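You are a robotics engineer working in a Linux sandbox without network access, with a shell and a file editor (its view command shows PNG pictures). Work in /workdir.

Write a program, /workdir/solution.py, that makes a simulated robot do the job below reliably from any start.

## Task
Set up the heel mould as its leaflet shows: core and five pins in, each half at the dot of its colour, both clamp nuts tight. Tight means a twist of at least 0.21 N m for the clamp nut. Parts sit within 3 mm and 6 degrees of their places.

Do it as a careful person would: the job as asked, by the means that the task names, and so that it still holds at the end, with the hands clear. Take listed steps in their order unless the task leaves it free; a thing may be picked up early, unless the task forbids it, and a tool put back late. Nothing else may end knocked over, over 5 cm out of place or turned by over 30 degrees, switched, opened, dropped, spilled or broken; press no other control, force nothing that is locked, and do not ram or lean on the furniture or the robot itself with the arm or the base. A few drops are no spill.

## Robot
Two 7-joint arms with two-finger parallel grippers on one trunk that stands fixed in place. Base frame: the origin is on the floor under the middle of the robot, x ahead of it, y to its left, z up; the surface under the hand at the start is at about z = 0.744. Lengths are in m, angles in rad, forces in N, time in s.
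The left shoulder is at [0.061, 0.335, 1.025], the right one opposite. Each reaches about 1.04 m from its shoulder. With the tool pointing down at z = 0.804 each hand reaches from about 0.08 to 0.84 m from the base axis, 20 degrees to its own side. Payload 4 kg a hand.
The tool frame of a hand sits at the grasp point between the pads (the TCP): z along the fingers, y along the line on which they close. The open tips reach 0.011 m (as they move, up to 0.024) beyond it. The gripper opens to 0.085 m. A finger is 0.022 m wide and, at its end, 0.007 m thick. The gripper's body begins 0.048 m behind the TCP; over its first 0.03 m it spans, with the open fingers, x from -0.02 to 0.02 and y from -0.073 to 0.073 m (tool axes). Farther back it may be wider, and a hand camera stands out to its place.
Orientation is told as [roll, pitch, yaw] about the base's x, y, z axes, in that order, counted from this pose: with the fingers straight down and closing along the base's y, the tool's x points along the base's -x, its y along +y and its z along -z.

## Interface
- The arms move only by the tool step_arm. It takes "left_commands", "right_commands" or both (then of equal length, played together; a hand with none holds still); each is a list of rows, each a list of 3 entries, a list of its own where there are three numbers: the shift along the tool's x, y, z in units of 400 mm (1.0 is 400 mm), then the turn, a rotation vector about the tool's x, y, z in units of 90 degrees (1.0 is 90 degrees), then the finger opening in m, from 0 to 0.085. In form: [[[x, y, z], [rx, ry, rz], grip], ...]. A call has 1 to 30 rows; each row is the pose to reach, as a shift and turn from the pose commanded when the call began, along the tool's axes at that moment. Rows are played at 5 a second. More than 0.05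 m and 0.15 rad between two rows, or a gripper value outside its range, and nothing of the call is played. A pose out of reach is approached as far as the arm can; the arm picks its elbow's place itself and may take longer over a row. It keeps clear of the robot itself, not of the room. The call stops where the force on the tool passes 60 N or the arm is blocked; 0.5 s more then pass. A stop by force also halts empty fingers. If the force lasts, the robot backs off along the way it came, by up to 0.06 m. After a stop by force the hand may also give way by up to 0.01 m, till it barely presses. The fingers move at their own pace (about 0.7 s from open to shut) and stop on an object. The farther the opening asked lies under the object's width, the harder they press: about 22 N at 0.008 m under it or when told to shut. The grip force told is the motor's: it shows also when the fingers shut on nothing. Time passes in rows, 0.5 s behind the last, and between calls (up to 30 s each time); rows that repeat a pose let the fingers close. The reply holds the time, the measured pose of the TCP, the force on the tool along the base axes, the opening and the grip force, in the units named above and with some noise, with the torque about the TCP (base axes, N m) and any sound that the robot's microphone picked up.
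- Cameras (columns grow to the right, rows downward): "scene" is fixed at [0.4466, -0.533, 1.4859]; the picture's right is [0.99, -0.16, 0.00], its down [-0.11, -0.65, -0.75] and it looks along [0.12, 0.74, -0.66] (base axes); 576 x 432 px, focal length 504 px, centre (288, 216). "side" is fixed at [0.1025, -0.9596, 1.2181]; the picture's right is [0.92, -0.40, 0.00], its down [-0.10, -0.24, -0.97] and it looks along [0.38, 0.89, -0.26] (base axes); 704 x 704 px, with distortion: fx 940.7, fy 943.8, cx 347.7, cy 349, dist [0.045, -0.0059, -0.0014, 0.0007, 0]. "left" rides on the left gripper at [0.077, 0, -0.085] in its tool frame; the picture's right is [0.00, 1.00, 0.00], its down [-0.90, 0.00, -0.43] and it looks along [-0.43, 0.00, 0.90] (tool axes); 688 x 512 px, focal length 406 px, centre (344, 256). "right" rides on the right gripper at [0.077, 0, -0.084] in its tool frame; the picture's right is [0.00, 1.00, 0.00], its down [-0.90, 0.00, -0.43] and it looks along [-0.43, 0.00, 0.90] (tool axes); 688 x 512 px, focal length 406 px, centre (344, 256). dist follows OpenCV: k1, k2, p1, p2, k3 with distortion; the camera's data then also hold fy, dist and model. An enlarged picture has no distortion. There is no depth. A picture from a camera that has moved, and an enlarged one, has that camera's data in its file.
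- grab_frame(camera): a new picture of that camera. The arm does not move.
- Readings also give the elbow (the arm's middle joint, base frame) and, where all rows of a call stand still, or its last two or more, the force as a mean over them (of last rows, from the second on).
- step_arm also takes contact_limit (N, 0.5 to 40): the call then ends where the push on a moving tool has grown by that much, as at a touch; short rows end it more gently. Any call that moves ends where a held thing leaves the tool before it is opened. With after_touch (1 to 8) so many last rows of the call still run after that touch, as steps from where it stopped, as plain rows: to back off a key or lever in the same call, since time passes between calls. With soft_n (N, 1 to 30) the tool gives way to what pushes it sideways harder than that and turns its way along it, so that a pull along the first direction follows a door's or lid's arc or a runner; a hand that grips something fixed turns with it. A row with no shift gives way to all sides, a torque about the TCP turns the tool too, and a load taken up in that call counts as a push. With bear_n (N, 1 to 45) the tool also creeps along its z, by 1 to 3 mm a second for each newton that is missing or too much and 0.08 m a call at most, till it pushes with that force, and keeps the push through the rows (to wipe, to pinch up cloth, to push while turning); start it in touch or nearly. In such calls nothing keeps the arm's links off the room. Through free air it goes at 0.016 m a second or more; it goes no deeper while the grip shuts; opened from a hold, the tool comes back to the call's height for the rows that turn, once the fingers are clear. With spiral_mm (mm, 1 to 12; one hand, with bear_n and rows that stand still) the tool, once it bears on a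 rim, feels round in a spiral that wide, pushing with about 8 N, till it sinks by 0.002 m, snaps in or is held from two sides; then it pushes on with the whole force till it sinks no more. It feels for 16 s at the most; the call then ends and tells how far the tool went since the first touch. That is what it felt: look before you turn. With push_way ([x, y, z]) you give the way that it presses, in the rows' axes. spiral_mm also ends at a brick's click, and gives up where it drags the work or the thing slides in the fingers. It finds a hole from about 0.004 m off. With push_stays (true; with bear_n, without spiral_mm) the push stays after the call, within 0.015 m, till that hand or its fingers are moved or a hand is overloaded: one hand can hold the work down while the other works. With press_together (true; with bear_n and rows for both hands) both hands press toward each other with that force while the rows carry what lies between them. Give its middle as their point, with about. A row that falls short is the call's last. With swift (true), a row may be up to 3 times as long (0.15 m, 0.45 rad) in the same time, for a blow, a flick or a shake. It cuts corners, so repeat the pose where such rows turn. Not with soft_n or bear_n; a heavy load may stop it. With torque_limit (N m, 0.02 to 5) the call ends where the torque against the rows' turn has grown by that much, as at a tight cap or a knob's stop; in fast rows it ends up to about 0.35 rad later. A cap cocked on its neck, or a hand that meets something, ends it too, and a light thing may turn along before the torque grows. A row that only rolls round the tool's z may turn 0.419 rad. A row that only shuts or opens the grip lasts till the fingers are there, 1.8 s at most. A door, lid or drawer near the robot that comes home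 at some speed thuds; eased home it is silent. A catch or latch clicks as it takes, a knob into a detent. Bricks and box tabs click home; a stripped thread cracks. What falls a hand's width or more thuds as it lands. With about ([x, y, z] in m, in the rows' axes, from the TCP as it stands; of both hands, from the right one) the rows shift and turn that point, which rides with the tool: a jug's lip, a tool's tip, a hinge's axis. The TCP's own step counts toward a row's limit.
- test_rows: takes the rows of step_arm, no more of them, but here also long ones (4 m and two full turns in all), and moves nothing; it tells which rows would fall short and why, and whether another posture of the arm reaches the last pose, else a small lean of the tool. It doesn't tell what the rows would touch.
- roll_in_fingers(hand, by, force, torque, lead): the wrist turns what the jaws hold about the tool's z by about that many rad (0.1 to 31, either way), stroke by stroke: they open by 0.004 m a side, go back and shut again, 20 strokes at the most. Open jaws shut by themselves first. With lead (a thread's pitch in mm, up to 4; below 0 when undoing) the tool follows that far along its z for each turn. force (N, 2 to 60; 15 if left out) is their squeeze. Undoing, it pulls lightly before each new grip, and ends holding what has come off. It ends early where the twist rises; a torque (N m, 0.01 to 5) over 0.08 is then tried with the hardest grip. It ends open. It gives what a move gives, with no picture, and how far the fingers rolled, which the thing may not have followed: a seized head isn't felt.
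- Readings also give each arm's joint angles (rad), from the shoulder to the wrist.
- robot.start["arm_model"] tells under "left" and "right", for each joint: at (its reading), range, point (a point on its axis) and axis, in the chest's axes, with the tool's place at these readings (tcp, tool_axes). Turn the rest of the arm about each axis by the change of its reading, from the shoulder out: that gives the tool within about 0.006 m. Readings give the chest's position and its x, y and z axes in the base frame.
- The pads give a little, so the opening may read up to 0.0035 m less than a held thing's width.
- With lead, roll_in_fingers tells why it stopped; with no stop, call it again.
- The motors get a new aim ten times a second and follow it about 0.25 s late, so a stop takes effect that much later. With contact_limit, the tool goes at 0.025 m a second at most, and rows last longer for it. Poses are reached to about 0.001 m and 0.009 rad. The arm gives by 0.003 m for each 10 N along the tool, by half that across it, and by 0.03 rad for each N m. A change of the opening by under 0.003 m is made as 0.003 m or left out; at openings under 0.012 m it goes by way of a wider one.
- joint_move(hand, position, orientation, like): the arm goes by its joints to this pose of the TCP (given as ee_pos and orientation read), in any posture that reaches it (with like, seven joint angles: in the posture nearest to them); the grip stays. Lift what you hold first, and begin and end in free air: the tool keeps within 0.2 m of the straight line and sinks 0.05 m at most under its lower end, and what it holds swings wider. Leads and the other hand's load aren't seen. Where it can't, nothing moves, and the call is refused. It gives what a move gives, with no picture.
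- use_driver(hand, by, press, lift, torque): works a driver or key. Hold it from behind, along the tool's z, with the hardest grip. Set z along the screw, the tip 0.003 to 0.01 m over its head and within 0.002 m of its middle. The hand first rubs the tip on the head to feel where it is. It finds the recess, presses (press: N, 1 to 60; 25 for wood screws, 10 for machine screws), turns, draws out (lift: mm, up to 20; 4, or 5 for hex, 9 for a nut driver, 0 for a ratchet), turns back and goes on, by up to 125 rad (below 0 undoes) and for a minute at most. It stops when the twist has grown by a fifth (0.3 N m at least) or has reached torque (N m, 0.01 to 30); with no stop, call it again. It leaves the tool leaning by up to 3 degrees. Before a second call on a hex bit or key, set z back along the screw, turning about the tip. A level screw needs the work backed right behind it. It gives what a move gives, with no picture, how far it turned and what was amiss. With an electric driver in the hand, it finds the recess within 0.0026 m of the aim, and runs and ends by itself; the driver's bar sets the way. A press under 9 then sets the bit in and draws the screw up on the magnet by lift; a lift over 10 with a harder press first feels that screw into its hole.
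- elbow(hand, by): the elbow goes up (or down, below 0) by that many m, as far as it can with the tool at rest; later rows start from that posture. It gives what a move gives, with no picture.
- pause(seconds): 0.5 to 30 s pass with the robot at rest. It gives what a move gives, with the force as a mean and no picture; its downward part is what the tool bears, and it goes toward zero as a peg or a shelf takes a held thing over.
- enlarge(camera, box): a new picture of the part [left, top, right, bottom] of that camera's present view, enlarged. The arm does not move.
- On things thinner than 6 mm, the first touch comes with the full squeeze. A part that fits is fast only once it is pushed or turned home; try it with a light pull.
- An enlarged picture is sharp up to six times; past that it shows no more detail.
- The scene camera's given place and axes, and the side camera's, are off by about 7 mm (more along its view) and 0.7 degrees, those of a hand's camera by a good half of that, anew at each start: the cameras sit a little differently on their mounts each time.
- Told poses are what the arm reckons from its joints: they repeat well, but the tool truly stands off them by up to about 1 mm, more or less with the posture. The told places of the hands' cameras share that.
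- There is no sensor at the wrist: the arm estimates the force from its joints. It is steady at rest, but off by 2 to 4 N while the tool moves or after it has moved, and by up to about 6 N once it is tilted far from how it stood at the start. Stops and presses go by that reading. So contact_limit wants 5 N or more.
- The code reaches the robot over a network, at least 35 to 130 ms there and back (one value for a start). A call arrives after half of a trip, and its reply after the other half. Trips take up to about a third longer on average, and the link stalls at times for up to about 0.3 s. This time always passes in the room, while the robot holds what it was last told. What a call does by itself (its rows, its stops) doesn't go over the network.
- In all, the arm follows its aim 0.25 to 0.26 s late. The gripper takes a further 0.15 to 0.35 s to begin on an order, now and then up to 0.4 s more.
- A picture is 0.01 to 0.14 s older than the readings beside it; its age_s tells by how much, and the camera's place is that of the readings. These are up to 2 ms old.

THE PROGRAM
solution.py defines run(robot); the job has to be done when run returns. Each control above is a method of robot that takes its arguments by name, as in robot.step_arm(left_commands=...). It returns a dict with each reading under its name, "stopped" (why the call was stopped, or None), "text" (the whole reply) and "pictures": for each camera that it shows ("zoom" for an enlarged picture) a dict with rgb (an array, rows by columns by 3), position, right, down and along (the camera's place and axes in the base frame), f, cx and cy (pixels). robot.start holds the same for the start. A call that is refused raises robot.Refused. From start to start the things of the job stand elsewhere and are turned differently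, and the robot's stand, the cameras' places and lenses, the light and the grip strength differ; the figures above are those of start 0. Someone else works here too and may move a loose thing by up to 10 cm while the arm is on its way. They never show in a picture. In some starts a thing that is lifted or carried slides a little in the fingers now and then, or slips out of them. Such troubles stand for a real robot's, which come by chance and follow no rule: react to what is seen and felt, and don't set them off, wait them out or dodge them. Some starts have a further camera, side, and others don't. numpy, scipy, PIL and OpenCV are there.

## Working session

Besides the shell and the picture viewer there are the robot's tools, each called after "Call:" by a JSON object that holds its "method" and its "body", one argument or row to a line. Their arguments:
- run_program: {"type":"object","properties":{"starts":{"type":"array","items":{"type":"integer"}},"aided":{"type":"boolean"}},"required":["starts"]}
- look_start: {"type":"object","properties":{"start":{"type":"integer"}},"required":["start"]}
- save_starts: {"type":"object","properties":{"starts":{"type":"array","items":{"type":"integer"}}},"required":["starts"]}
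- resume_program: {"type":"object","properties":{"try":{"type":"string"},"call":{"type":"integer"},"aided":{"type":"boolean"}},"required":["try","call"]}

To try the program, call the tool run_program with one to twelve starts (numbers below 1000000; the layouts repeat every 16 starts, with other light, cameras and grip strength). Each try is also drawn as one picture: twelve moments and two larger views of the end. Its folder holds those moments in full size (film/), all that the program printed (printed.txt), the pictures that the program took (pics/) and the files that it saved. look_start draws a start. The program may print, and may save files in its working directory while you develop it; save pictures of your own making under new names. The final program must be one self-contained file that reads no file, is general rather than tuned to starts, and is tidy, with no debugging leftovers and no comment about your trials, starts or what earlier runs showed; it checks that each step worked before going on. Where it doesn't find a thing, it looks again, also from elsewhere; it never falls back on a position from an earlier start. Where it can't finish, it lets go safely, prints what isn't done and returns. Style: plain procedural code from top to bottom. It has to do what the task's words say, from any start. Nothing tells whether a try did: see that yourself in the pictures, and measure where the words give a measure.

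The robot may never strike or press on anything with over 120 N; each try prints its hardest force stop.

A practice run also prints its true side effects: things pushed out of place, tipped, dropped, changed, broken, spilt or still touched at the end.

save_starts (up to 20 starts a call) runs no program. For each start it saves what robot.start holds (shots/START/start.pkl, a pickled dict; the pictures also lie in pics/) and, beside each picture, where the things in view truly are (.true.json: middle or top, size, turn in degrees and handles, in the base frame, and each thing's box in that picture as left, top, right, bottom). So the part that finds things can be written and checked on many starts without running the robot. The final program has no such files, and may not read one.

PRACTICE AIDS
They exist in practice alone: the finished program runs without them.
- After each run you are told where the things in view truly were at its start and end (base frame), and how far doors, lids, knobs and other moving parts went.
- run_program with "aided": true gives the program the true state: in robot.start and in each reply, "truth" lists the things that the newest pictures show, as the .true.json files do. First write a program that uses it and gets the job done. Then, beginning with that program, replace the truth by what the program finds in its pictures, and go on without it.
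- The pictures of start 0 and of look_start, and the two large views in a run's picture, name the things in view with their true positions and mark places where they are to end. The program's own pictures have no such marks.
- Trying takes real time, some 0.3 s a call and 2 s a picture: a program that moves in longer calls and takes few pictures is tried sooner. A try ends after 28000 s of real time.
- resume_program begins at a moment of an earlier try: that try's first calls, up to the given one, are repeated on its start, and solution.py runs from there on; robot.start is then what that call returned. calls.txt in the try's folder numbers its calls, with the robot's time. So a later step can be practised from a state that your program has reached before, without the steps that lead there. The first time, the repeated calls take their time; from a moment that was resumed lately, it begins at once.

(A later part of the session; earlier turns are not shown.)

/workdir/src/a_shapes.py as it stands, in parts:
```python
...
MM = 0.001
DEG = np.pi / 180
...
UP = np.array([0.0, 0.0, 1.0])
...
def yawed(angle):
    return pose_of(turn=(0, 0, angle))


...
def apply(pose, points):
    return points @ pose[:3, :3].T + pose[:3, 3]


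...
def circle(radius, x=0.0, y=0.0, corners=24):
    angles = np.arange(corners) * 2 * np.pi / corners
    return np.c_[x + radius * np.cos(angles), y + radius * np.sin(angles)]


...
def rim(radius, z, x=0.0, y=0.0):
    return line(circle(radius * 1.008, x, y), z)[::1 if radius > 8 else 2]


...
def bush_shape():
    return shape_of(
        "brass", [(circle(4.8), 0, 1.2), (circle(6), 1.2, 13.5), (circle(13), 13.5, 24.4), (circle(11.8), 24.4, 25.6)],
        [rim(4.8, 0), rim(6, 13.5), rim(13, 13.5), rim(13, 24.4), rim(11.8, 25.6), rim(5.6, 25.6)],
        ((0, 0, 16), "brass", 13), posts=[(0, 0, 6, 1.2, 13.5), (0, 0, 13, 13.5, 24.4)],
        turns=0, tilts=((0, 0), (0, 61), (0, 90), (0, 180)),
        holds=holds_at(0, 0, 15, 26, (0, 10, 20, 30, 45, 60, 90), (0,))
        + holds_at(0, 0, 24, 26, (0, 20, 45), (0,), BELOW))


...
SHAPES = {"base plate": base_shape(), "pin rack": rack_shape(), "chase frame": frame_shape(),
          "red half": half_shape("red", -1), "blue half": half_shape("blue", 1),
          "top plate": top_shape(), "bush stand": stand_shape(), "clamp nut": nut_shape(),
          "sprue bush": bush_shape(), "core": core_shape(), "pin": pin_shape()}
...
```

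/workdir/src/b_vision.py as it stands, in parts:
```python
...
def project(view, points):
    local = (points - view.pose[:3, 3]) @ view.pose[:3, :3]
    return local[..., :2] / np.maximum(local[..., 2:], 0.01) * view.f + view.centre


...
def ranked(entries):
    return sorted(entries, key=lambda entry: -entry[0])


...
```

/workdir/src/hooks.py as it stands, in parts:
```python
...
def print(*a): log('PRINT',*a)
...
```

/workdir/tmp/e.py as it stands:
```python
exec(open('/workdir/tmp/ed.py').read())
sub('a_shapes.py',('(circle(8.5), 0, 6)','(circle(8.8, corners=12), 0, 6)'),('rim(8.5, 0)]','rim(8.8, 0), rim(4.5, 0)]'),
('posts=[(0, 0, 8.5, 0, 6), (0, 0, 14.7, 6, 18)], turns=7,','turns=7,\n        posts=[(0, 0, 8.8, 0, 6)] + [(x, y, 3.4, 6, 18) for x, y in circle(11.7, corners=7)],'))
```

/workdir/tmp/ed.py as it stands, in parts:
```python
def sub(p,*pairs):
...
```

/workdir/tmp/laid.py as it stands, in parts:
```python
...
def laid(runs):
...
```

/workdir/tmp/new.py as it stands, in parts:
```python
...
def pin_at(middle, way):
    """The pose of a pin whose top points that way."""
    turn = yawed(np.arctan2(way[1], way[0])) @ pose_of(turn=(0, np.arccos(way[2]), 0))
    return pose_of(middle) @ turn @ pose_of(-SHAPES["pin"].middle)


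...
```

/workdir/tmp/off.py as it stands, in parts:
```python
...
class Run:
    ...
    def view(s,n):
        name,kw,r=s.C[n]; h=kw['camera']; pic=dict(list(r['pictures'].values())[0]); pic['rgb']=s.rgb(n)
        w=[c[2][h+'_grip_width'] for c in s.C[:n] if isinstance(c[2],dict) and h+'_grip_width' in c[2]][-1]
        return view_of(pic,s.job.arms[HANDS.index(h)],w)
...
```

```bash
cd /workdir && cat src/e_plan.py src/f_handle.py src/g_job.py
```

```text
# ---------------------------------------------------------------- choosing a grip

HOVER = 0.055
CLEARANCE = 9 * MM


def opening_for(hold):
    return hold.width + CLEARANCE


def is_upright(hold):
    return hold.tool[2, 2] < -0.999


def effort(job, arm, tool, rise):
    """The cost of having the tool at a pose and of rising from it; infinite where the arm can't."""
    out = outward(job, arm, apply(tool, np.array([[0, 0, 0], [0, 0, -WRIST_TO_TCP]])))
    if abs(tool[2, 1]) > 0.55 or tool[2, 2] > -0.2 or out.min() < -0.15 or out.max() > STATION_END - 0.06:
        return np.inf
    watched_from = (np.cos(112 * DEG), -arm.side * np.sin(112 * DEG))
    return (strain(arm, tool) + strain(arm, raised(tool, rise)) + np.arccos(-tool[2, 2].clip(-1, 1)) / (20 * DEG)
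            + 10 * abs(tool[2, 1]) + 0.3 * (tool[:2, 0] @ watched_from) ** 2 + 0.15 * (1 - arm.side * tool[1, 0]))


def crowding(job, points, tool, opening):
    """The cost of having the open gripper this near to the points; infinite where it would touch."""
    boxes = gripper_boxes(opening)
    bottom = lowest(tool, boxes[:6])
    if bottom < job.floor + 0.4 * MM or lowest(tool, boxes[6:]) < job.floor + 8 * MM:
        return np.inf
    room = gaps(points[points[:, 2] > bottom - 0.4 * MM], tool, boxes)
    room = min(room[:6].min(), room[6:].min() / 3)
    return 5 * max(1 - room / (5 * MM), 0) ** 2 if room > 0.8 * MM else np.inf


def stances(job, thing, pose, grips, rise, points):
    """For each (arm, hold) grip, the (cost, twin pose) of the best way to stand with the part at a pose."""
    points = points[length(points[:, :2] - pose[:2, 3]) < 0.15 + 2 * (points[:, 2] - job.floor)]
    poses, found = twins(thing.shape, pose), []
    for arm, hold in grips:
        best = (np.inf, None)
        for cost, twin in ranked((effort(job, arm, twin @ hold.tool, rise), twin) for twin in poses)[::-1]:
            if cost < best[0]:
                cost += crowding(job, points, twin @ hold.tool, opening_for(hold))
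                best = (cost, twin) if cost < best[0] else best
        found.append(best)
    return found


def rests(job, thing, points):
    """Poses in which a part can be put down: at a few roomy spots before the mould, a pin also in the rack."""
    room = cKDTree(points[:, :2]).query(job.room[:, :2])[0] - thing.shape.radius
    merit = np.minimum(room, 0.07) - 0.2 * length(job.room[:, :2] - job.base.pose[:2, 3] * (0.7, 0.5))
    spots = []
    for spot in job.room[np.argsort(-merit)][np.sort(-merit) < 0.2 - merit.max()]:
        if len(spots) < 4 and all(length(spot - other) > 0.08 for other in spots):
            spots.append(spot)
    seats = [raised(seat, 6.5 * MM) for seat in rack_seats(job) if thing.name == "pin"]
    return seats + [shifted(resting(thing.shape, tilt, yaw), spot) for spot in spots
                    for tilt in thing.shape.tilts if sum(tilt) <= 90 for yaw in yaws_of(thing.shape, tilt, 30 * DEG)]


def plan(job, thing, step):
    """The next move for a part: straight to its place, or else to a spot where it can be gripped anew.

    Grips that were tried on it before count as dearer, so that one that fails isn't repeated for ever.
    """
    points = obstacles(job, thing)
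    grips = [(arm, hold) for arm in job.arms for hold in thing.shape.holds]
    taking = [(cost + 0.5 * thing.tried.count(i), twin)
              for i, (cost, twin) in enumerate(stances(job, thing, thing.pose, grips, HOVER, points))]
    rise = step.path[0][2, 3] - step.path[-1][2, 3] + 0.01
    placing = stances(job, thing, step.host.pose @ step.path[-1], grips, rise, points)
    lead_in = step.host.pose @ step.path[0] @ inverse(step.host.pose @ step.path[-1])
    placing = [(cost if end is None else cost + strain(arm, lead_in @ end @ hold.tool), end)
               for (cost, end), (arm, hold) in zip(placing, grips)]
    if step.name == "clamp nut":
        placing = [entry if is_upright(hold) else (np.inf, None) for entry, (_, hold) in zip(placing, grips)]
    moves = [Record(cost=taking[i][0] + cost, grip=i, end=end, final=True) for i, (cost, end) in enumerate(placing)]
    if min(move.cost for move in moves) > 5:
        firsts, lasts = ([i for i, (cost, _) in enumerate(found) if cost < np.inf] for found in (taking, placing))
        for rest in rests(job, thing, points):
            onward = stances(job, thing, rest, [grips[i] for i in lasts], HOVER, points)
            onward = min([40] + [cost + placing[i][0] for i, (cost, _) in zip(lasts, onward)])
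            ends = stances(job, thing, rest, [grips[i] for i in firsts], HOVER, points)
            moves += [Record(cost=2 + taking[i][0] + cost + onward, grip=i, end=end, final=False)
                      for i, (cost, end) in zip(firsts, ends)]
    move = min(moves, key=lambda move: move.cost)
    if move.cost == np.inf:
        raise Trouble(f"there is no way to grip the {thing.name} where it is")
    thing.tried.append(move.grip)
    (move.arm, move.hold), move.start = grips[move.grip], taking[move.grip][1]
    return move


# ---------------------------------------------------------------- handling the parts

THREAD_PITCH = 1.25 * MM
NUT_GAP = 0.6 * MM
TIGHT, TWIST = 0.21, 0.35


def reach_down(job, arm, tool, further=0.0):
    """Lower the open fingers around a thing, or further, to touch what it lies on. Tells whether they got there."""
    follow(job, arm, [raised(tool, HOVER - 0.015), raised(tool, -further)], 0.004, contact_limit=TOUCH)
    return arm.tool[2, 3] < tool[2, 3] + 2.5 * MM


def lift_off(job, arm):
    follow(job, arm, [raised(arm.aim, 0.02), within_reach(arm, raised(arm.aim, HOVER))], 0.012)


def pick(job, thing, move):
    arm, hold, thing.pose = move.arm, move.hold, move.start
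    make_way(job, arm, thing.pose[:3, 3])
    set_fingers(job, arm, opening_for(hold))
    travel(job, arm, raised(thing.pose @ hold.tool, HOVER))
    if not confirm(job, arm, thing):
        raise Trouble(f"the {thing.name} isn't where it was")
    thin = np.ptp(apply(thing.pose, thing.shape.corners)[:, 2]) < 8 * MM
    if reach_down(job, arm, thing.pose @ hold.tool, 2 * MM * thin):
        set_fingers(job, arm, 0.0)
    if not -min(4 * MM, hold.width / 2) < arm.width - hold.width < 3 * MM:
        set_fingers(job, arm, opening_for(hold))
        lift_off(job, arm)
        lose(thing, "wasn't caught by the fingers")
    along_pads = (inverse(thing.pose @ hold.tool) @ arm.tool)[:3, 3] * (1, 0, 1)
    arm.load, arm.grip, arm.gripped = thing, hold, arm.width
    arm.hold = hold.tool @ pose_of(along_pads)
    forget(thing)
    follow(job, arm, [raised(arm.aim, 0.03)], 0.008)


def let_go(job, arm):
    unload(arm)
    set_fingers(job, arm, arm.gripped + CLEARANCE)
    lift_off(job, arm)


def measure_load(job, arm):
    """See how the part really sits in the fingers; it may have slid or swung between them."""
    thing, pose = arm.load, held_pose(arm)
    views = views_of_mould(job, apply(pose, thing.shape.middle), thing.shape.radius)
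    pads = views[HANDS.index(arm.hand)].tool @ pose_of((0, 0, tip_reach(arm.width) - 5 * MM))
    pose = shifted(pose, -pads[:3, 1] * (inverse(pads) @ pose @ arm.grip.tool)[1, 3])
    guesses = [pads @ pose_of((4 * MM * x, 0, 4 * MM * z), (0, 8 * DEG * turn, 0)) @ inverse(pads) @ pose
               for x, z, turn in nearest_first(1, 1, 2)]
    score, pose = best_fit(views, thing.shape, guesses, bodies(job),
                           [2 * MM, 0.4 * MM, 2 * MM, 0.01, 0.05, 0.02], 2.5 * MM, pads)
    if score > LIKELY:
        arm.hold = inverse(pose) @ arm.tool


def steer(job, arm, target):
    """Bring the load to a pose as closely as the arm's small steps allow."""
    for _ in range(4):
        follow(job, arm, [target @ arm.hold], 0.003, contact_limit=TOUCH)
        if length((held_pose(arm) - target)[:2, 3]) < 0.6 * MM:
            return


def lower(job, arm, path):
    """Lead the load through the poses till it bears on something. Gives how far it stays above the last."""
    follow(job, arm, [pose @ arm.hold for pose in path], 0.0015, contact_limit=TOUCH)
    return held_pose(arm)[2, 3] - path[-1][2, 3]


def put_in(job, arm, path):
    """Carry the load to the start of a path, lead it to the end and let go."""
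    make_way(job, arm)
    travel(job, arm, raised(path[0], 0.012) @ arm.hold)
    for aside in (0, 0, 1.2 * MM, -1.2 * MM):
        measure_load(job, arm)
        arm.hold = arm.hold @ pose_of((aside, 0, 0))
        steer(job, arm, path[0])
        if lower(job, arm, path[1:]) < 2 * MM:
            let_go(job, arm)
            return
        follow(job, arm, [raised(arm.aim, (path[0] - held_pose(arm))[2, 3] + 0.006)], 0.005)
    raise Trouble(f"the {arm.load.name} won't go in")


def set_down(job, arm, rest):
    """Put the load on the bench, or a pin in the rack. It is looked for anew before it is gripped again."""
    thing = arm.load
    if thing.name == "pin" and abs(rest[2, 2]) > 0.9:
        put_in(job, arm, [raised(rest, 7 * MM), rest])
    else:
        make_way(job, arm, rest[:3, 3])
        travel(job, arm, raised(rest, 0.02) @ arm.hold)
        lower(job, arm, [raised(rest, -MM)])
        let_go(job, arm)
    forget(thing)


def put_aside(job, arm):
    """Put the load down where it rests well, or failing that the way it hangs."""
    thing, points, hold = arm.load, obstacles(job), Record(tool=arm.hold, width=arm.gripped)
    choices = rests(job, thing, points)
    cost, rest = ranked(stances(job, thing, rest, [(arm, hold)], HOVER, points)[0] for rest in choices)[-1]
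    if cost == np.inf:
        rest = shifted(held_pose(arm), (choices[-1] - held_pose(arm))[:3, 3])
        rest = raised(rest, job.floor - lowest(rest @ arm.hold, swept_boxes(arm)))
    set_down(job, arm, rest)


def press(job, arm, point):
    """Push a part home with the shut fingertips, till its top is at the point."""
    set_fingers(job, arm, 0.0)
    tips = apply(arm.aim, np.array([-np.clip(0.05 * arm.aim[2, 0], -7 * MM, 7 * MM), 2 * MM, tip_reach(0)]))
    tool = shifted(arm.aim, point - tips)
    follow(job, arm, [raised(tool, 0.04), raised(tool, 0.015)], 0.005, contact_limit=TOUCH)
    follow(job, arm, [raised(tool, -0.005)], 0.002, contact_limit=TOUCH)
    lift_off(job, arm)


def is_over(thing, goal, height):
    """Whether a part sits square over its place, and no higher above it than this."""
    shift = middle_of(thing) - apply(goal, thing.shape.middle)
    nearest = min(twins(thing.shape, thing.pose), key=lambda twin: length(turn_between(goal, twin)))
    turn = length(turn_between(goal, nearest)[:3 if thing.shape.turns in (1, 2) else 2])
    return length(shift[:2]) < 2.4 * MM and -3 * MM < shift[2] < height and turn < 5.3 * DEG


def bring(job, step, goal):
    """Make one move with a part: to its place, or to a spot from where it can be taken there."""
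    thing = step.thing
    move = plan(job, thing, step)
    pick(job, thing, move)
    if not move.final:
        set_down(job, move.arm, move.end)
        return
    twist = inverse(step.host.pose @ step.path[-1]) @ move.end
    put_in(job, move.arm, [step.host.pose @ pose @ twist for pose in step.path])
    if thing.name == "pin" or not (inspect(job, thing, goal) and is_over(thing, goal, step.height)):
        spot = apply(goal @ twist, np.r_[move.hold.spot, 0])
        press(job, move.arm, np.r_[spot[:2], apply(goal, thing.shape.corners)[:, 2].max()])
        if not inspect(job, thing, goal):
            lose(thing, "isn't at its place")


def turn_nut(job, nut, goal, angle):
    """Come down on a nut that is on its stud, turn it by an angle or till it is tight, and look at it.

    Gives the twist that it has borne, if that stopped the turning.
    """
    holds = [hold for hold in nut.shape.holds if is_upright(hold)]
    upright = raised(goal, nut.pose[2, 3] - goal[2, 3]) @ yawed(turn_between(goal, nut.pose)[2])
    ways = [(arm, twin @ hold.tool) for arm in job.arms for twin in twins(nut.shape, upright) for hold in holds]
    arm, tool = min(ways, key=lambda way: effort(job, *way, HOVER) + length((way[0].tool - way[1])[:3, 3]))
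    make_way(job, arm)
    set_fingers(job, arm, opening_for(holds[0]))
    travel(job, arm, raised(tool, HOVER))
    if not reach_down(job, arm, tool):
        raise Trouble("something is in the fingers' way at a clamp nut")
    stopped = ""
    while angle > 1.5 and not stopped:
        reply = take_readings(arm, job.robot.roll_in_fingers(hand=arm.hand, by=float(min(angle, 31)), torque=TWIST,
                                                             lead=THREAD_PITCH / MM))
        angle, stopped = angle - max(reply["fingers rolled"], 1.0), reply["stopped"] or ""
    lift_off(job, arm)
    if not inspect(job, nut, goal):
        lose(nut, "isn't on its stud")
    told = re.search(r"([0-9.]+) N m", stopped)
    return float(told[1]) if told else TWIST * ("torque asked" in stopped)


def run_down(job, nut, goal):
    """Screw a nut down to just over the top plate; tightened alone, it would lever the plate up."""
    for _ in range(5):
        gap = nut.pose[2, 3] - goal[2, 3]
        if gap < 2 * NUT_GAP:
            return
        turn_nut(job, nut, goal, 2 * np.pi * min(gap - NUT_GAP, 0.8 * gap) / THREAD_PITCH)
    raise Trouble("a clamp nut won't run down its stud")


def tighten(job, nut, goal):
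    """Twist a nut hard. Tells whether it sat on the top plate and bore the twist without turning."""
    if nut.pose is None:
        seek(job, nut, goal)
    before = nut.pose
    twist = turn_nut(job, nut, goal, 12)
    stayed = any(close_to(before, twin, MM, 8 * DEG) for twin in twins(nut.shape, nut.pose))
    return twist > 1.2 * TIGHT and stayed and is_over(nut, goal, 2.4 * MM)


# ---------------------------------------------------------------- the job

def thing_of(name):
    return Record(name=name, shape=SHAPES[name], pose=None, score=0.0, last_pose=None,
                  seated=name == "base plate", tried=[])


def job_of(robot):
    things = [thing_of(name) for name in [*SHAPES, "clamp nut"] + ["pin"] * 4]
    job = Record(robot=robot, arms=[arm_of(robot.start, hand) for hand in HANDS], things=things,
                 floor=BENCH_HEIGHT, clutter=np.zeros((0, 3)), room=np.zeros((0, 3)))
    job.base, job.rack = named(job, "base plate") + named(job, "pin rack")
    return job


def step_of(name, host, place, way):
    """place: (x, y, z) on the host. way: the part's way in, as rows of x and y from its place, z and pitch."""
    path = [pose_of(MM * np.array([place[0] + x, place[1] + y, z]), (0, pitch * DEG, 0)) for x, y, z, pitch in way]
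    return Record(name=name, host=host, goal=pose_of(MM * np.array(place)), path=path, thing=None,
                  height=MM * (10 if name == "clamp nut" else 1.5))


def straight(start, end):
    return [(0, 0, start, 0), (0, 0, end, 0)]


def leaflet(base, top):
    """The steps in their order. The core goes in round end first, the halves slide in from where there is room."""
    return [step_of("core", base, (0, 0, -12),
                    [(-1.5, 0, 5, 10), (-1.5, 0, -0.8, 10), (0.6, 0, -0.8, 10), (0.5, 0, -3.5, 0), (0, 0, -12, 0)]),
            *[step_of("pin", base, (*hole, -12), straight(2.5, -4.5)) for hole in PIN_HOLES],
            step_of("chase frame", base, (0, 0, 0), straight(56.5, 0)),
            step_of("red half", base, (0, 0, 0), [(0, 1.2, 21, 0), (0, 1.2, 8, 0), (0, -0.8, 3, 0), (0, -0.8, 0, 0)]),
            step_of("blue half", base, (0, 0, 0), [(0, 2, 28.5, 0), (0, 2, 22, 0), (0, 0.1, 17, 0), (0, 0.1, 0, 0)]),
            step_of("top plate", base, (0, 0, 26), straight(56.5, 26)),
            step_of("sprue bush", top, (0, 0, 0.5), straight(16.5, 3)),
            *[step_of("clamp nut", base, (*stud, 40), straight(56.5, 48)) for stud in STUDS]]


def get_bearings(job):
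    """Find the base plate, learn how the cameras sit, and map the bench."""
    for arm in job.arms:
        untwist(job, arm)
    find_base(job)
    poses = []
    for arm in job.arms:
        make_way(job, arm, job.base.pose[:3, 3] - (0, 0.12 * arm.side, 0))
        poses.append(calibrate(job, arm))
    job.base.pose = between(*poses, 0.5)
    job.floor = job.base.pose[2, 3] - PLATE_HEIGHT
    survey(job)
    for pin, seat in zip(named(job, "pin"), rack_seats(job)):
        pin.pose = seat
    return True


def fit_part(job, step):
    """Take a step further. Tells whether its part has been seen to sit at its place."""
    thing = step.thing = next(thing for thing in named(job, step.name) if not thing.seated)
    goal = step.host.pose @ step.goal
    if thing.pose is None:
        seek(job, thing, goal)
    if not is_over(thing, goal, step.height):
        bring(job, step, goal)
    if thing.pose is not None and is_over(thing, goal, step.height):
        if thing.name == "clamp nut":
            run_down(job, thing, goal)
        thing.seated = True
    return thing.seated


def clamp(job, steps):
    """Tighten the nuts in turn. Tells whether neither gave any more."""
    return all([tighten(job, step.thing, step.host.pose @ step.goal) for step in steps[::-1]])


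def empty_hands(job):
    for arm in job.arms:
        if arm.load is not None:
            put_aside(job, arm)


def withdraw(job):
    """Take both hands away from the work, the lower one first."""
    if job.base.pose is not None:
        for arm in sorted(job.arms, key=lambda arm: arm.tool[2, 3]):
            stand_by(job, arm)
    return True


def persist(job, task, *details):
    """Repeat a task, with empty hands each time, till it tells that it is done or seems hopeless."""
    for _ in range(9):
        try:
            empty_hands(job)
            if task(job, *details):
                return True
        except (Trouble, job.robot.Refused) as trouble:
            print(f"Setback: {trouble}.")
    return False


def run(robot):
    job = job_of(robot)
    steps = leaflet(job.base, *named(job, "top plate"))
    tasks = [("finding the parts", get_bearings), *[(step.name, fit_part, step) for step in steps],
             ("tightening the nuts", clamp, steps[-2:])]
    while tasks and persist(job, *tasks[0][1:]):
        tasks.pop(0)
    if not persist(job, withdraw):
        tasks.append(("clearing the hands", withdraw))
    print("Not done: " + ", ".join(task[0] for task in tasks) + "." if tasks else "The heel mould is set up.")
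```

```bash
cd /workdir && cat tmp/new.py; echo ------; cat tmp/off.py; echo ------; cat tmp/fp.py; echo ------; cat tmp/laid.py; echo -----; cat tmp/ed.py; echo -----; cat build.py; echo ----; cat src/z_debug.py src/hooks.py src/drops.py src/lab.py
```

```text
def streaks(job, view, earlier):
    """How much each pixel shows something thin (0 to 1) that is neither in an earlier view nor a part moved since."""
    corners = np.float32(list(product(*zip((0, 0), view.size))))
    there = project(earlier, np.array([unproject(view, corner, job.floor + 0.01) for corner in corners]))
    then = cv2.warpPerspective(earlier.image, cv2.getPerspectiveTransform(np.float32(there), corners),
                               view.size, flags=cv2.INTER_CUBIC, borderMode=cv2.BORDER_REPLICATE)
    now, then = (image - cv2.medianBlur(image.clip(0, 255).astype(np.uint8), 13) for image in (view.image, then))
    change = np.min([length(now)] + [length(now - np.roll(then, shift, (0, 1))) for shift in nearest_first(1, 1)], 0)
    moved = bodies(job, *[thing for thing in job.things if thing.last_pose is None])
    return np.tanh(np.maximum(change - 5, 0) / 25) * ~grown(silhouette(view, moved + fingers_in([view])), 3)


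def pin_at(middle, way):
    """The pose of a pin whose top points that way."""
    turn = yawed(np.arctan2(way[1], way[0])) @ pose_of(turn=(0, np.arccos(way[2]), 0))
    return pose_of(middle) @ turn @ pose_of(-SHAPES["pin"].middle)


def find_stray_pin(job, views, marks):
    heights = height_map(job)
    rows, columns = np.indices(heights.shape).reshape(2, -1)
    feet = np.c_[2 * MM * columns, 2 * MM * rows - 0.8, heights.ravel() + 2 * MM]
    feet = feet[np.argsort(-sum(sample(mark, project(view, feet)) * in_picture(view, project(view, feet)) for view, mark in zip(views, marks)))[:300]]
    ways = np.array([(np.cos(yaw) * np.cos(rise), np.sin(yaw) * np.cos(rise), np.sin(rise))
                     for rise in np.arange(0, 91, 10) * DEG for yaw in np.arange(0, 360, 4) * DEG])
    found = []
    for foot in feet:
        points = foot + ways[:, None] * np.linspace(0, 27 * MM, 14)[:, None]
        score = 0
        for view, mark in zip(views, marks):
            pixels = project(view, points)
            score += (sample(mark, pixels) * in_picture(view, pixels)).mean(1) * np.sqrt(length(pixels[:, 0] - pixels[:, -1]) / 30 + 0.15)
        score *= (points[..., 2] > sample(heights, cell_of(points))).mean(1) ** 2 * (1 + 0.15 * (ways[:, 2] == 0))
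        found.append((score.max(), points[score.argmax()].mean(0), ways[score.argmax()]))
    return ranked(found)[0]
def cell_of(points):
    return (points[..., :2] + (0, 0.8)) / (2 * MM)
------
import glob,pickle,sys,os,time
import warnings; warnings.filterwarnings("ignore")
exec(''.join(open(f).read() for f in sorted(glob.glob('/workdir/src/[a-g]_*.py'))))
np.set_printoptions(precision=3,suppress=True,linewidth=200)
def P(p): return 'None' if p is None else '('+' '.join(f'{v:.1f}' for v in p[:3,3]*1e3)+' | '+' '.join(f'{v:.1f}' for v in Rotation.from_matrix(p[:3,:3]).as_euler('xyz',degrees=True))+')'
class Run:
    def __init__(s,run,start):
        s.d=f'/workdir/runs/{run:03d}_start{start}'; s.C=pickle.load(open(s.d+'/calls.pkl','rb'))
        j=s.job=pickle.load(open(s.d+'/job.pkl','rb'))
        T=[]
        for n,p,sc in j.things:
            t=thing_of(n); t.pose=p; t.score=sc; T.append(t)
        j.things=T; j.base=T[0]
        s.frames=[i for i,c in enumerate(s.C) if c[0]=='grab_frame']; s.zooms=[i for i,c in enumerate(s.C) if c[0]=='enlarge']
    def rgb(s,n): return cv2.imread(s.files()[sorted(s.frames+s.zooms).index(n)])[...,::-1]
    def view(s,n):
        name,kw,r=s.C[n]; h=kw['camera']; pic=dict(list(r['pictures'].values())[0]); pic['rgb']=s.rgb(n)
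        w=[c[2][h+'_grip_width'] for c in s.C[:n] if isinstance(c[2],dict) and h+'_grip_width' in c[2]][-1]
        return view_of(pic,s.job.arms[HANDS.index(h)],w)
    def files(s): return sorted([f for f in glob.glob(s.d+'/pics/*.png') if '/000_' not in f],key=lambda f:int(os.path.basename(f).split('_')[0]))
    def at(s,n):
        """job as it was at picture call n, with a robot that replays the pictures from n on"""
        T,A,s.truth=pickle.load(open(s.d+'/states.pkl','rb'))[n]; j=s.job
        j.things=[Record(**{**vars(thing_of(t['name'])),**t}) for t in T]; j.base=j.things[0]; j.rack=s.thing('pin rack')
        j.arms=[Record(**{**a,'load':a['load'] and j.things[a['load']]}) for a in A]
        seq=iter([k for k in sorted(s.frames+s.zooms) if k>=n])
        def nxt(**kw):
            k=next(seq); return {'pictures':{c:{**list(s.C[k][2]['pictures'].values())[0],'rgb':s.rgb(k)} for c in('zoom','left','right')}}
        j.robot=Record(grab_frame=nxt,enlarge=nxt); return j
    def thing(s,n): return [t for t in s.job.things if t.name==n][0]
COL=dict(bench=(0,60,0),brass=(0,220,255),grey=(160,160,160),wood=(40,90,150),red=(0,0,255),blue=(255,80,0))
def maskim(v):
    im=np.zeros(v.image.shape,np.uint8)
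    for c,k in COL.items(): im[mask_of(v,c)]=k
    return im
def draw(v,bods=(),col=(255,0,255),im=None):
    im=v.image[...,::-1].astype(np.uint8).copy() if im is None else im
    for sh,p in bods:
        for x,y in visible_edges(v,sh,p,[b for b in bods if b[1] is not p])[1]: cv2.circle(im,(int(x*8),int(y*8)),8,col,-1,cv2.LINE_AA,3)
    return im
def mont(ims,cols,s=1,name='/workdir/tmp/a.png'):
    ims=[cv2.resize(i,(int(688*s),int(512*s)),interpolation=cv2.INTER_AREA) for i in ims]
    while len(ims)%cols: ims.append(ims[0]*0)
    cv2.imwrite(name,np.vstack([np.hstack(ims[i:i+cols]) for i in range(0,len(ims),cols)]))
def crop(v,pt,rad,im=None,txt=''):
    im=draw(v,[]) if im is None else im; c=project(v,np.array(pt)); k=256/(rad/pixel_size(v,np.array(pt)))
    o=cv2.warpAffine(im,np.array([[k,0,344-k*c[0]],[0,k,256-k*c[1]]]),(688,512),flags=cv2.INTER_CUBIC); cv2.putText(o,str(txt),(5,35),0,1.2,(0,255,255),2); return o
------
exec(open('/workdir/tmp/off.py').read())
def load(run,start):
    r=Run(run,start); V=[(int(l[1:].split()[0]),int(l.split()[-1])) for l in open(r.d+'/log.txt') if ' visit' in l]
    first={k:r.view(n) for n,k in V[:8]}; j=r.at(V[-1][0]); 
    T=[]
    for n,k in V[-8:]:
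        tr=r.C[n][2]['truth']; tr=tr['things'] if isinstance(tr,dict) else tr
        T+=[t for t in tr if t['name']=='core pin' and all(length(np.subtract(t['centre'],u['centre']))>.003 for u in T)]
    return r,j,[(r.view(n),first[k]) for n,k in V[-8:]],T
------
exec(open('/workdir/tmp/off.py').read())
def laid(runs):
    for d in sorted(sum([glob.glob(f'/workdir/runs/{k:03d}_*') for k in runs],[])):
        r=Run(int(d.split('/')[-1][:3]),int(d.split('start')[1]))
        for l in open(d+'/log.txt'):
            if 'LAID' in l:
                n=int(l[1:].split()[0]); ax=np.array(eval(l[l.rindex('['):])); j=r.at(n); v=r.view(n)
                t=min(r.truth['core pin'],key=lambda t:length(project(v,np.array(t['centre']))-v.size/2))
                a=np.array([-np.sin(t['yaw']*DEG),np.cos(t['yaw']*DEG),0]); a*=np.sign(a@ax)
                yield r,n,j,v,np.array(t['centre']),a
def strip(v,c,a,L=0.02,W=0.006,s=1e-4):
    b=np.cross(UP,a); g=c+np.arange(-L,L,s)[None,:,None]*a+np.arange(-W,W,s)[:,None,None]*b
    return cv2.remap(v.image,project(v,g).astype(np.float32),None,cv2.INTER_LINEAR)
if __name__=='__main__':
    S=[strip(v,c,a)[...,::-1].astype(np.uint8) for r,n,j,v,c,a in laid([int(k) for k in sys.argv[1:]])]
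    cv2.imwrite('/workdir/tmp/a.png',np.vstack([np.hstack(S[i:i+3]) for i in range(0,len(S)-2,3)]))
-----
def sub(p,*pairs):
    p='/workdir/src/'+p if '/' not in p else p
    s=open(p).read()
    for a,b in pairs:
        if isinstance(a,tuple):
            i=s.index(a[0]); j=s.index(a[1],i+1) if a[1] else len(s); s=s[:i]+b+s[j:]
        else:
            assert a in s,(p,a); s=s.replace(a,b)
    open(p,'w').write(s)
-----
import sys,glob
s=''.join(open(f).read() for f in sorted(glob.glob('/workdir/src/[a-g]_*.py')))
if 'final' not in sys.argv:
    h=open('/workdir/src/hooks.py').read()
    if 'drop' in sys.argv: h+=f'DROPS={sys.argv[2:] or [""]}\n'+open('/workdir/src/drops.py').read()
    if 'lab' in sys.argv: h+=open('/workdir/src/lab.py').read()
    s+='\nHOOKS='+repr(h)+open('/workdir/src/z_debug.py').read()
open('/workdir/solution.py','w').write(s); compile(s,'solution.py','exec'); print(len(s.split('\n')),'lines')
----


# ======== practice-only wrapper
import pickle, time, traceback, sys, warnings; warnings.filterwarnings("ignore","Gimbal")
DBG=Record(log=[],calls=[],truth={},t=0,job=None,n=0,offline=False,views={})
TN={'core':'pocket core','pin':'core pin','red half':'red dot mould half','blue half':'blue dot mould half'}
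def log(*a):
    s=f"[{DBG.n} {DBG.t:.0f}s] "+' '.join(str(x) for x in a); DBG.log.append(s)
    if DBG.offline: print(s)
def P(p):
    if p is None: return 'None'
    return '('+' '.join(f'{v:.1f}' for v in p[:3,3]*1e3)+' | '+' '.join(f'{v:.1f}' for v in Rotation.from_matrix(p[:3,:3]).as_euler('xyz',degrees=True))+')'
def ERR(t,pose=None):
    pose=t.pose if pose is None else pose
    T=DBG.truth.get(TN.get(t.name,t.name))
    if not T or pose is None: return ''
    m=apply(pose,t.shape.middle); b=min(T,key=lambda x:length(m-x['centre']))
    return f"err {np.round((m-b['centre'])*1e3,1)} tilt {b['tilt']} yaw {b['yaw']}"
def MAP(job,name='map.png'):
    im=np.zeros((900,1400,3),np.uint8)
    def put(pts,col=None):
        for x,y,z in pts[np.argsort(pts[:,2])]:
            cv2.circle(im,(int(700-y*1000),int(1100-x*1000)),2,col or (int(min(255,60+(z-job.floor)*700)),)*2+(255,),-1)
    put(job.room,(0,70,0)); put(obstacles(job)); cv2.imwrite(name,im)
class Spy:
    def __init__(s,robot): s.r=robot; s.start=robot.start; s.Refused=robot.Refused; s.note('start',{},robot.start)
    def note(s,name,kw,r):
        DBG.t=r.get('t',DBG.t); DBG.last=r
        tr=r.get('truth')
        if tr and r.get('pictures'):
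            tr=tr['things'] if isinstance(tr,dict) else tr
            for n in {t['name'] for t in tr}:
                new=[t for t in tr if t['name']==n]
                DBG.truth[n]=new+[t for t in DBG.truth.get(n,[]) if n in('core pin','clamp nut') and all(length(np.subtract(t['centre'],u['centre']))>0.015 for u in new)]
        if not DBG.offline: DBG.calls.append((name,kw,{**r,'pictures':{c:{k:v for k,v in p.items() if k!='rgb'} for c,p in (r.get('pictures') or {}).items()}}))
        extra=[l for l in r['text'].split('\n') if not l.startswith(('t:','left_','right_','chest','left joints','right joints'))]
        if extra and name not in('start','grab_frame','enlarge'): log('  <',name,' / '.join(extra)[:400],'|',r['stopped'] and r['stopped'][:60])
    def __getattr__(s,name):
        def f(**kw):
            DBG.n+=1
            try: r=getattr(s.r,name)(**kw)
            except s.Refused as e:
                log('REFUSED',name,e); DBG.calls.append((name,kw,str(e))); raise
            s.note(name,kw,r); return r
        return f
def wrap(name,after=None,before=None):
    g=globals()
    if name not in g: return
    f=g[name]
    def w(*a,**k):
        if before: before(*a,**k)
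        r=f(*a,**k)
        if after: after(r,*a,**k)
        return r
    g[name]=w
def _v(r,job,*a,**k):
    r.n=DBG.n; DBG.job=job
    DBG.views[DBG.n]=([{k:v for k,v in vars(t).items() if k!='shape'} for t in job.things],[{**vars(a),'load':a.load and [t is a.load for t in job.things].index(True)} for a in job.arms],dict(DBG.truth))
wrap('look',_v)
exec(HOOKS)
_run=run
def run(robot):
    t0=time.process_time()
    try: _run(Spy(robot))
    except Exception: log('CRASH',' < '.join(f.name+':'+str(f.lineno) for f in traceback.extract_tb(sys.exc_info()[2])[::-1]),repr(sys.exc_info()[1])); print('CRASH',repr(sys.exc_info()[1]))
    log('cpu',round(time.process_time()-t0))
    if not DBG.offline:
        open('log.txt','w').write('\n'.join(DBG.log)+'\n'); pickle.dump(DBG.calls,open('calls.pkl','wb')); pickle.dump(DBG.views,open('states.pkl','wb'))
def _s(r,*a):
    job=DBG.job
    for t in job.things: log(t.name,round(t.score,2),P(t.pose),ERR(t))
    for t in job.things:
        if t.score<0.7 and t.name not in('pin','base plate'): log('WEAK',t.name,round(t.score,2))
    MAP(job); pickle.dump(Record(things=[(t.name,t.pose,t.score) for t in job.things],clutter=job.clutter,room=job.room,floor=job.floor,arms=job.arms),open('job.pkl','wb'))
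wrap('get_bearings',_s)
wrap('calibrate',lambda r,job,arm:log('cal',arm.hand,P(r),P(arm.correction)))
wrap('plan',lambda m,job,t,s:log('PLAN',t.name,m.arm.hand,'final' if m.final else 'RELAY',round(m.cost,1),P(m.start@m.hold.tool@DOWN),P(m.end@m.hold.tool@DOWN)))
def _b(job,arm,t): DBG.was=t.pose
def _r(r,*a): DBG.rated=r[0]
wrap('rating',_r)
def _f(r,*a): DBG.fit=r
wrap('best_fit',_f)
wrap('confirm',lambda r,job,arm,t:log(' again',t.name,round(DBG.fit[0],2),P(inverse(DBG.was)@t.pose) if r else '()',ERR(t,t.pose if r else DBG.was)),_b)
wrap('pick',lambda r,job,t,m:log(' picked',m.arm.gripped,m.arm.width,DBG.last[m.arm.hand+'_finger_force']))
def _h(job,arm): DBG.hold=arm.hold
def _ml(r,job,arm):
    pads=pose_of((0,0,tip_reach(arm.width)-.005)); d=inverse(pads)@inverse(arm.hold)@DBG.hold@pads
    log(' load',arm.load.name,round(DBG.fit[0],2),P(d),'' if close_to(d,np.eye(4),.0025,.06) else 'SLID',ERR(arm.load,DBG.fit[1]))
wrap('measure_load',_ml,_h)
wrap('steer',lambda r,job,arm,t:log(' steered',P(inverse(t)@held_pose(arm))))
wrap('lower',lambda r,job,arm,t,*a:log(' lowered' if r<.002 else ' STUCK',P(inverse(t[-1])@held_pose(arm)),DBG.last[arm.hand+'_force']))
wrap('press',lambda r,*a:log(' pressed'))
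wrap('inspect',lambda r,job,t,g:log(' inspect',t.name,r and is_over(t,g,.0015),round(DBG.fit[0],2),P(inverse(g)@DBG.fit[1]),ERR(t,DBG.fit[1])))
def print(*a): log('PRINT',*a)
wrap('seek',lambda r,job,t,s:log(' SOUGHT',t.name,round(t.score,2),P(t.pose),ERR(t)),lambda job,t,s:log(' SEEK',t.name,t.last_pose is not None and np.round((t.last_pose[:3,3]-job.floor*UP)*1e3)))
wrap('tighten',lambda r,*a:log(' tight',r))
wrap('find_fallen',lambda r,job,t:log(' FALLEN',t.name,round(t.score,2)))
import os
wrap('visit',lambda r,job,s:log(' visit',[t is s for t in job.stations].index(True)))
_follow=follow
DBG.dropped=[]; DBG.rng=None
def follow(job,arm,poses,pace=0.045,**o):
    if DBG.rng is None: DBG.rng=np.random.default_rng(int(job.robot.start['pictures']['left']['rgb'].sum()))
    t=arm.load
    if t is not None and pace==0.045 and len(poses)>3 and not any(t is d for d in DBG.dropped) and any(k in t.name for k in DROPS):
        DBG.dropped.append(t); k=int(DBG.rng.integers(1,len(poses)-1))
        _follow(job,arm,poses[:k]); unload(arm); arm.opening=min(0.085,arm.gripped+0.012)
        _follow(job,arm,[arm.aim]*2+[poses[k]]); log(' DROP',t.name,k,len(poses),P(inverse(job.base.pose)@t.pose))
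        t.pose=held_pose(arm); lose(t,'was dropped')
    return _follow(job,arm,poses,pace,**o)
def persist(job,task,*d):
    lost=0
    if task is fit_part and DROPS[-1] and not any(not t.seated for t in job.things if DROPS[-1] in t.name): return False
    for _ in range(9):
        try:
            empty_hands(job)
            if task(job,*d): return True
        except (Trouble, job.robot.Refused) as e:
            if 'was dropped' not in str(e): print(e)
            lost+='nowhere' in str(e) or 'no way' in str(e)
            if lost: break
    if task is fit_part:
        t=d[0].thing; t.seated=True; log('PRINT GAVE UP',t.name,[(np.round(apply(inverse(job.base.pose),np.array(x['centre']))*1e3).tolist(),x['tilt']) for x in DBG.truth.get(TN.get(t.name,t.name),[])])
        return t.name in('pin','sprue bush')
    return False
def clamp(job,steps): return True
def run_down(*a): pass
def run(robot):
    job=job_of(robot); steps=leaflet(job.base,*named(job,'top plate')); get_bearings(job)
    rng=np.random.default_rng(int(robot.start['pictures']['left']['rgb'].sum()))
    persist(job,fit_part,steps[0])
    pins=named(job,'pin'); laid=[]
    for k,pin in enumerate(pins):
      try:
        if k in(0,4):
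            pts=obstacles(job,pin); grips=[(a,h) for a in job.arms for h in holds_at(0,0,16,4,(45,),(0,),aside=7)]
            pin.shape.reversible=False
            tk=stances(job,pin,pin.pose,grips,HOVER,pts); best=[]
            for rest in [raised(r,0.008) for r in rests(job,pin,pts) if abs(r[2,2])<.1]:
                best+=[(-c-t[0]-rng.uniform(0,1),g,t[1],e) for (c,e),t,g in zip(stances(job,pin,rest,grips,HOVER,pts),tk,grips)]
            c,g,s,e=ranked(best)[0]; log('LAB',c)
            if c==-np.inf: continue
            pick(job,pin,Record(arm=g[0],hold=g[1],start=s)); set_down(job,g[0],e); arm=g[0]; pin.pose=raised(pin.last_pose,-0.007)
            m=middle_of(pin); home=np.arctan2(*(arm.shoulder-m)[1::-1])
            for b,sl in ((-90,0),(90,0),(0,0)):
                approach(job,arm,within_reach(arm,gazing(arm,m,0.25,home+b*DEG,sl*DEG))); look(job,arm,m,0.03); log('LAID',P(pin.pose),np.round(pin.pose[:3,2],3).tolist())
        else:
            move=plan(job,pin,steps[1]); pick(job,pin,move); arm=move.arm
            p=job.base.pose[:3,3]+(rng.uniform(0.0,0.14),rng.uniform(-.06,.06),rng.uniform(0.03,0.05))
            pose=pose_of(turn=(*rng.uniform(-.3,.3,2),0))@held_pose(arm); pose=shifted(pose,p-pose[:3,3]); approach(job,arm,raised(pose,0.02)@arm.hold); let_go(job,arm); forget(pin)
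      except Trouble as t: log('PRINT',t)
    for s in job.stations: visit(job,s); log('STATION')
    withdraw(job)
```

```bash
cd /workdir && export OMP_NUM_THREADS=1 OPENBLAS_NUM_THREADS=1 && cat > tmp/e1.py <<'EOF'
exec(open('/workdir/tmp/ed.py').read())
sub('a_shapes.py',
("[(circle(4.8), 0, 1.2), (circle(6), 1.2, 13.5), (circle(13), 13.5, 24.4), (circle(11.8), 24.4, 25.6)]","[(circle(4.2), 0, 0.9), (circle(6), 0.9, 13.5), (circle(13), 13.5, 24.7), (circle(12.1), 24.7, 25.6)]"),
("[rim(4.8, 0), rim(6, 13.5), rim(13, 13.5), rim(13, 24.4), rim(11.8, 25.6), rim(5.6, 25.6)]","[rim(4.2, 0), rim(6, 13.5), rim(13, 13.5), rim(13, 24.7), rim(12.1, 25.6), rim(5.6, 25.6)]"),
("posts=[(0, 0, 6, 1.2, 13.5), (0, 0, 13, 13.5, 24.4)]","posts=[(0, 0, 6, 1.2, 13.5), (0, 0, 13, 13.5, 24.7)]"))
EOF
python3 tmp/e1.py; python3 tmp/laid.py 24; ls runs | tail -30
```

```text
016_start2
016_start6
016_start7
017_start10
017_start12
017_start13
017_start15
017_start16
017_start8
018_start16
018_start19
019_start16
019_start20
020_start0
020_start16
020_start17
020_start18
020_start19
020_start20
021_start1
021_start19
021_start21
021_start22
021_start24
021_start27
022_start1
023_start1
023_start19
024_start21
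024_start22
```

View /workdir/tmp/a.png

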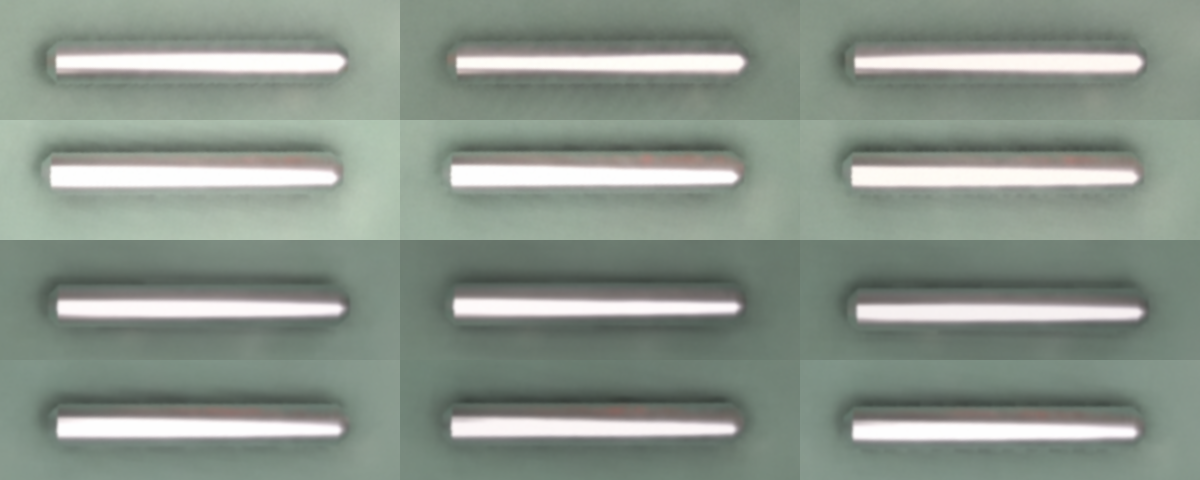

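```bash
cd /workdir && export OMP_NUM_THREADS=1 OPENBLAS_NUM_THREADS=1 && cat > tmp/t30.py <<'EOF'
__name__='x'
exec(open('/workdir/tmp/laid.py').read()); exec(open('/workdir/tmp/new.py').read())
def traced(view, middle, way):
    across, along = np.mgrid[-35:36, -110:111] * 0.2
    gleam = np.float32((abs(across) < 1) & (abs(along) < 14.3))[24:-24, 32:-32]
    found = []
    for turn in np.arange(-12, 12.1, 1.0) * DEG:
        ahead = apply(yawed(turn), way)
        grid = middle + MM * (along[..., None] * ahead + across[..., None] * np.cross(UP, ahead))
        strip = cv2.remap(view.image.min(axis=2), project(view, grid).astype(np.float32), None, cv2.INTER_LINEAR)
        _, score, _, (x, y) = cv2.minMaxLoc(cv2.matchTemplate(strip, gleam, cv2.TM_CCOEFF_NORMED))
        steps = np.diff(strip[y + 5:y + 18, x:x + 157].mean(axis=0))
        steps=steps[1:]+steps[:-1]
        found.append((score, pin_at(grid[y + 11, x + 78], ahead * np.sign(steps.max() + steps.min())), steps.max(), steps.min()))
    return ranked(found)[0]
rng=np.random.default_rng(0)
for r,n,j,v,c,a in laid([24]):
    for k in range(2):
        w=apply(yawed(rng.uniform(-8,8)*DEG+np.pi*k),a)
        t=time.time(); s,p,a1,a2=traced(v,c+np.r_[rng.uniform(-.003,.003,2),0],w)
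        print(round(s,2),(apply(p,SHAPES['pin'].middle)-c)*1e3,round(np.degrees(np.arccos(p[:3,2]@a)),1),round(a1),round(a2),round(time.time()-t,2))
EOF
python3 tmp/t30.py
```

```text
0.93 [-0.236 -0.13   0.   ] 0.2 64 -39 0.34
0.93 [-0.262 -0.171  0.   ] 0.3 38 -63 0.33
0.92 [-0.218 -0.158  0.   ] 0.3 66 -46 0.33
0.92 [-0.355 -0.021  0.   ] 0.0 45 -67 0.33
0.92 [-0.152 -0.143  0.   ] 0.7 64 -44 0.33
0.93 [-0.215 -0.185  0.   ] 0.2 45 -64 0.33
0.91 [-0.49  -0.771  0.   ] 0.2 74 -35 0.33
0.92 [-0.409 -0.636  0.   ] 0.0 34 -68 0.33
0.92 [-0.394 -0.762  0.   ] 0.2 81 -35 0.33
0.92 [-0.472 -0.736  0.   ] 0.7 35 -79 0.33
0.94 [-0.401 -0.65   0.   ] 0.0 78 -34 0.33
0.92 [-0.318 -0.715  0.   ] 0.5 35 -76 0.33
0.93 [-0.817  0.244  0.   ] 0.2 73 -36 0.33
0.91 [-0.848  0.335  0.   ] 0.3 36 -76 0.33
0.91 [-0.862 -0.028  0.   ] 0.5 81 -37 0.33
0.9 [-0.953 -0.093  0.   ] 0.2 37 -79 0.32
0.92 [-1.181  0.496  0.   ] 0.3 66 -34 0.33
0.92 [-1.096  0.369  0.   ] 0.2 36 -67 0.32
0.93 [-0.545  0.612  0.   ] 0.4 91 -36 0.32
0.91 [-0.506  0.532  0.   ] 0.7 36 -89 0.32
0.92 [-1.099  0.283  0.   ] 0.5 78 -34 0.32
0.92 [-0.977  0.24   0.   ] 0.3 35 -86 0.32
0.93 [-1.031  0.75   0.   ] 0.2 77 -37 0.32
0.93 [-1.088  0.58   0.   ] 0.3 38 -79 0.32
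```

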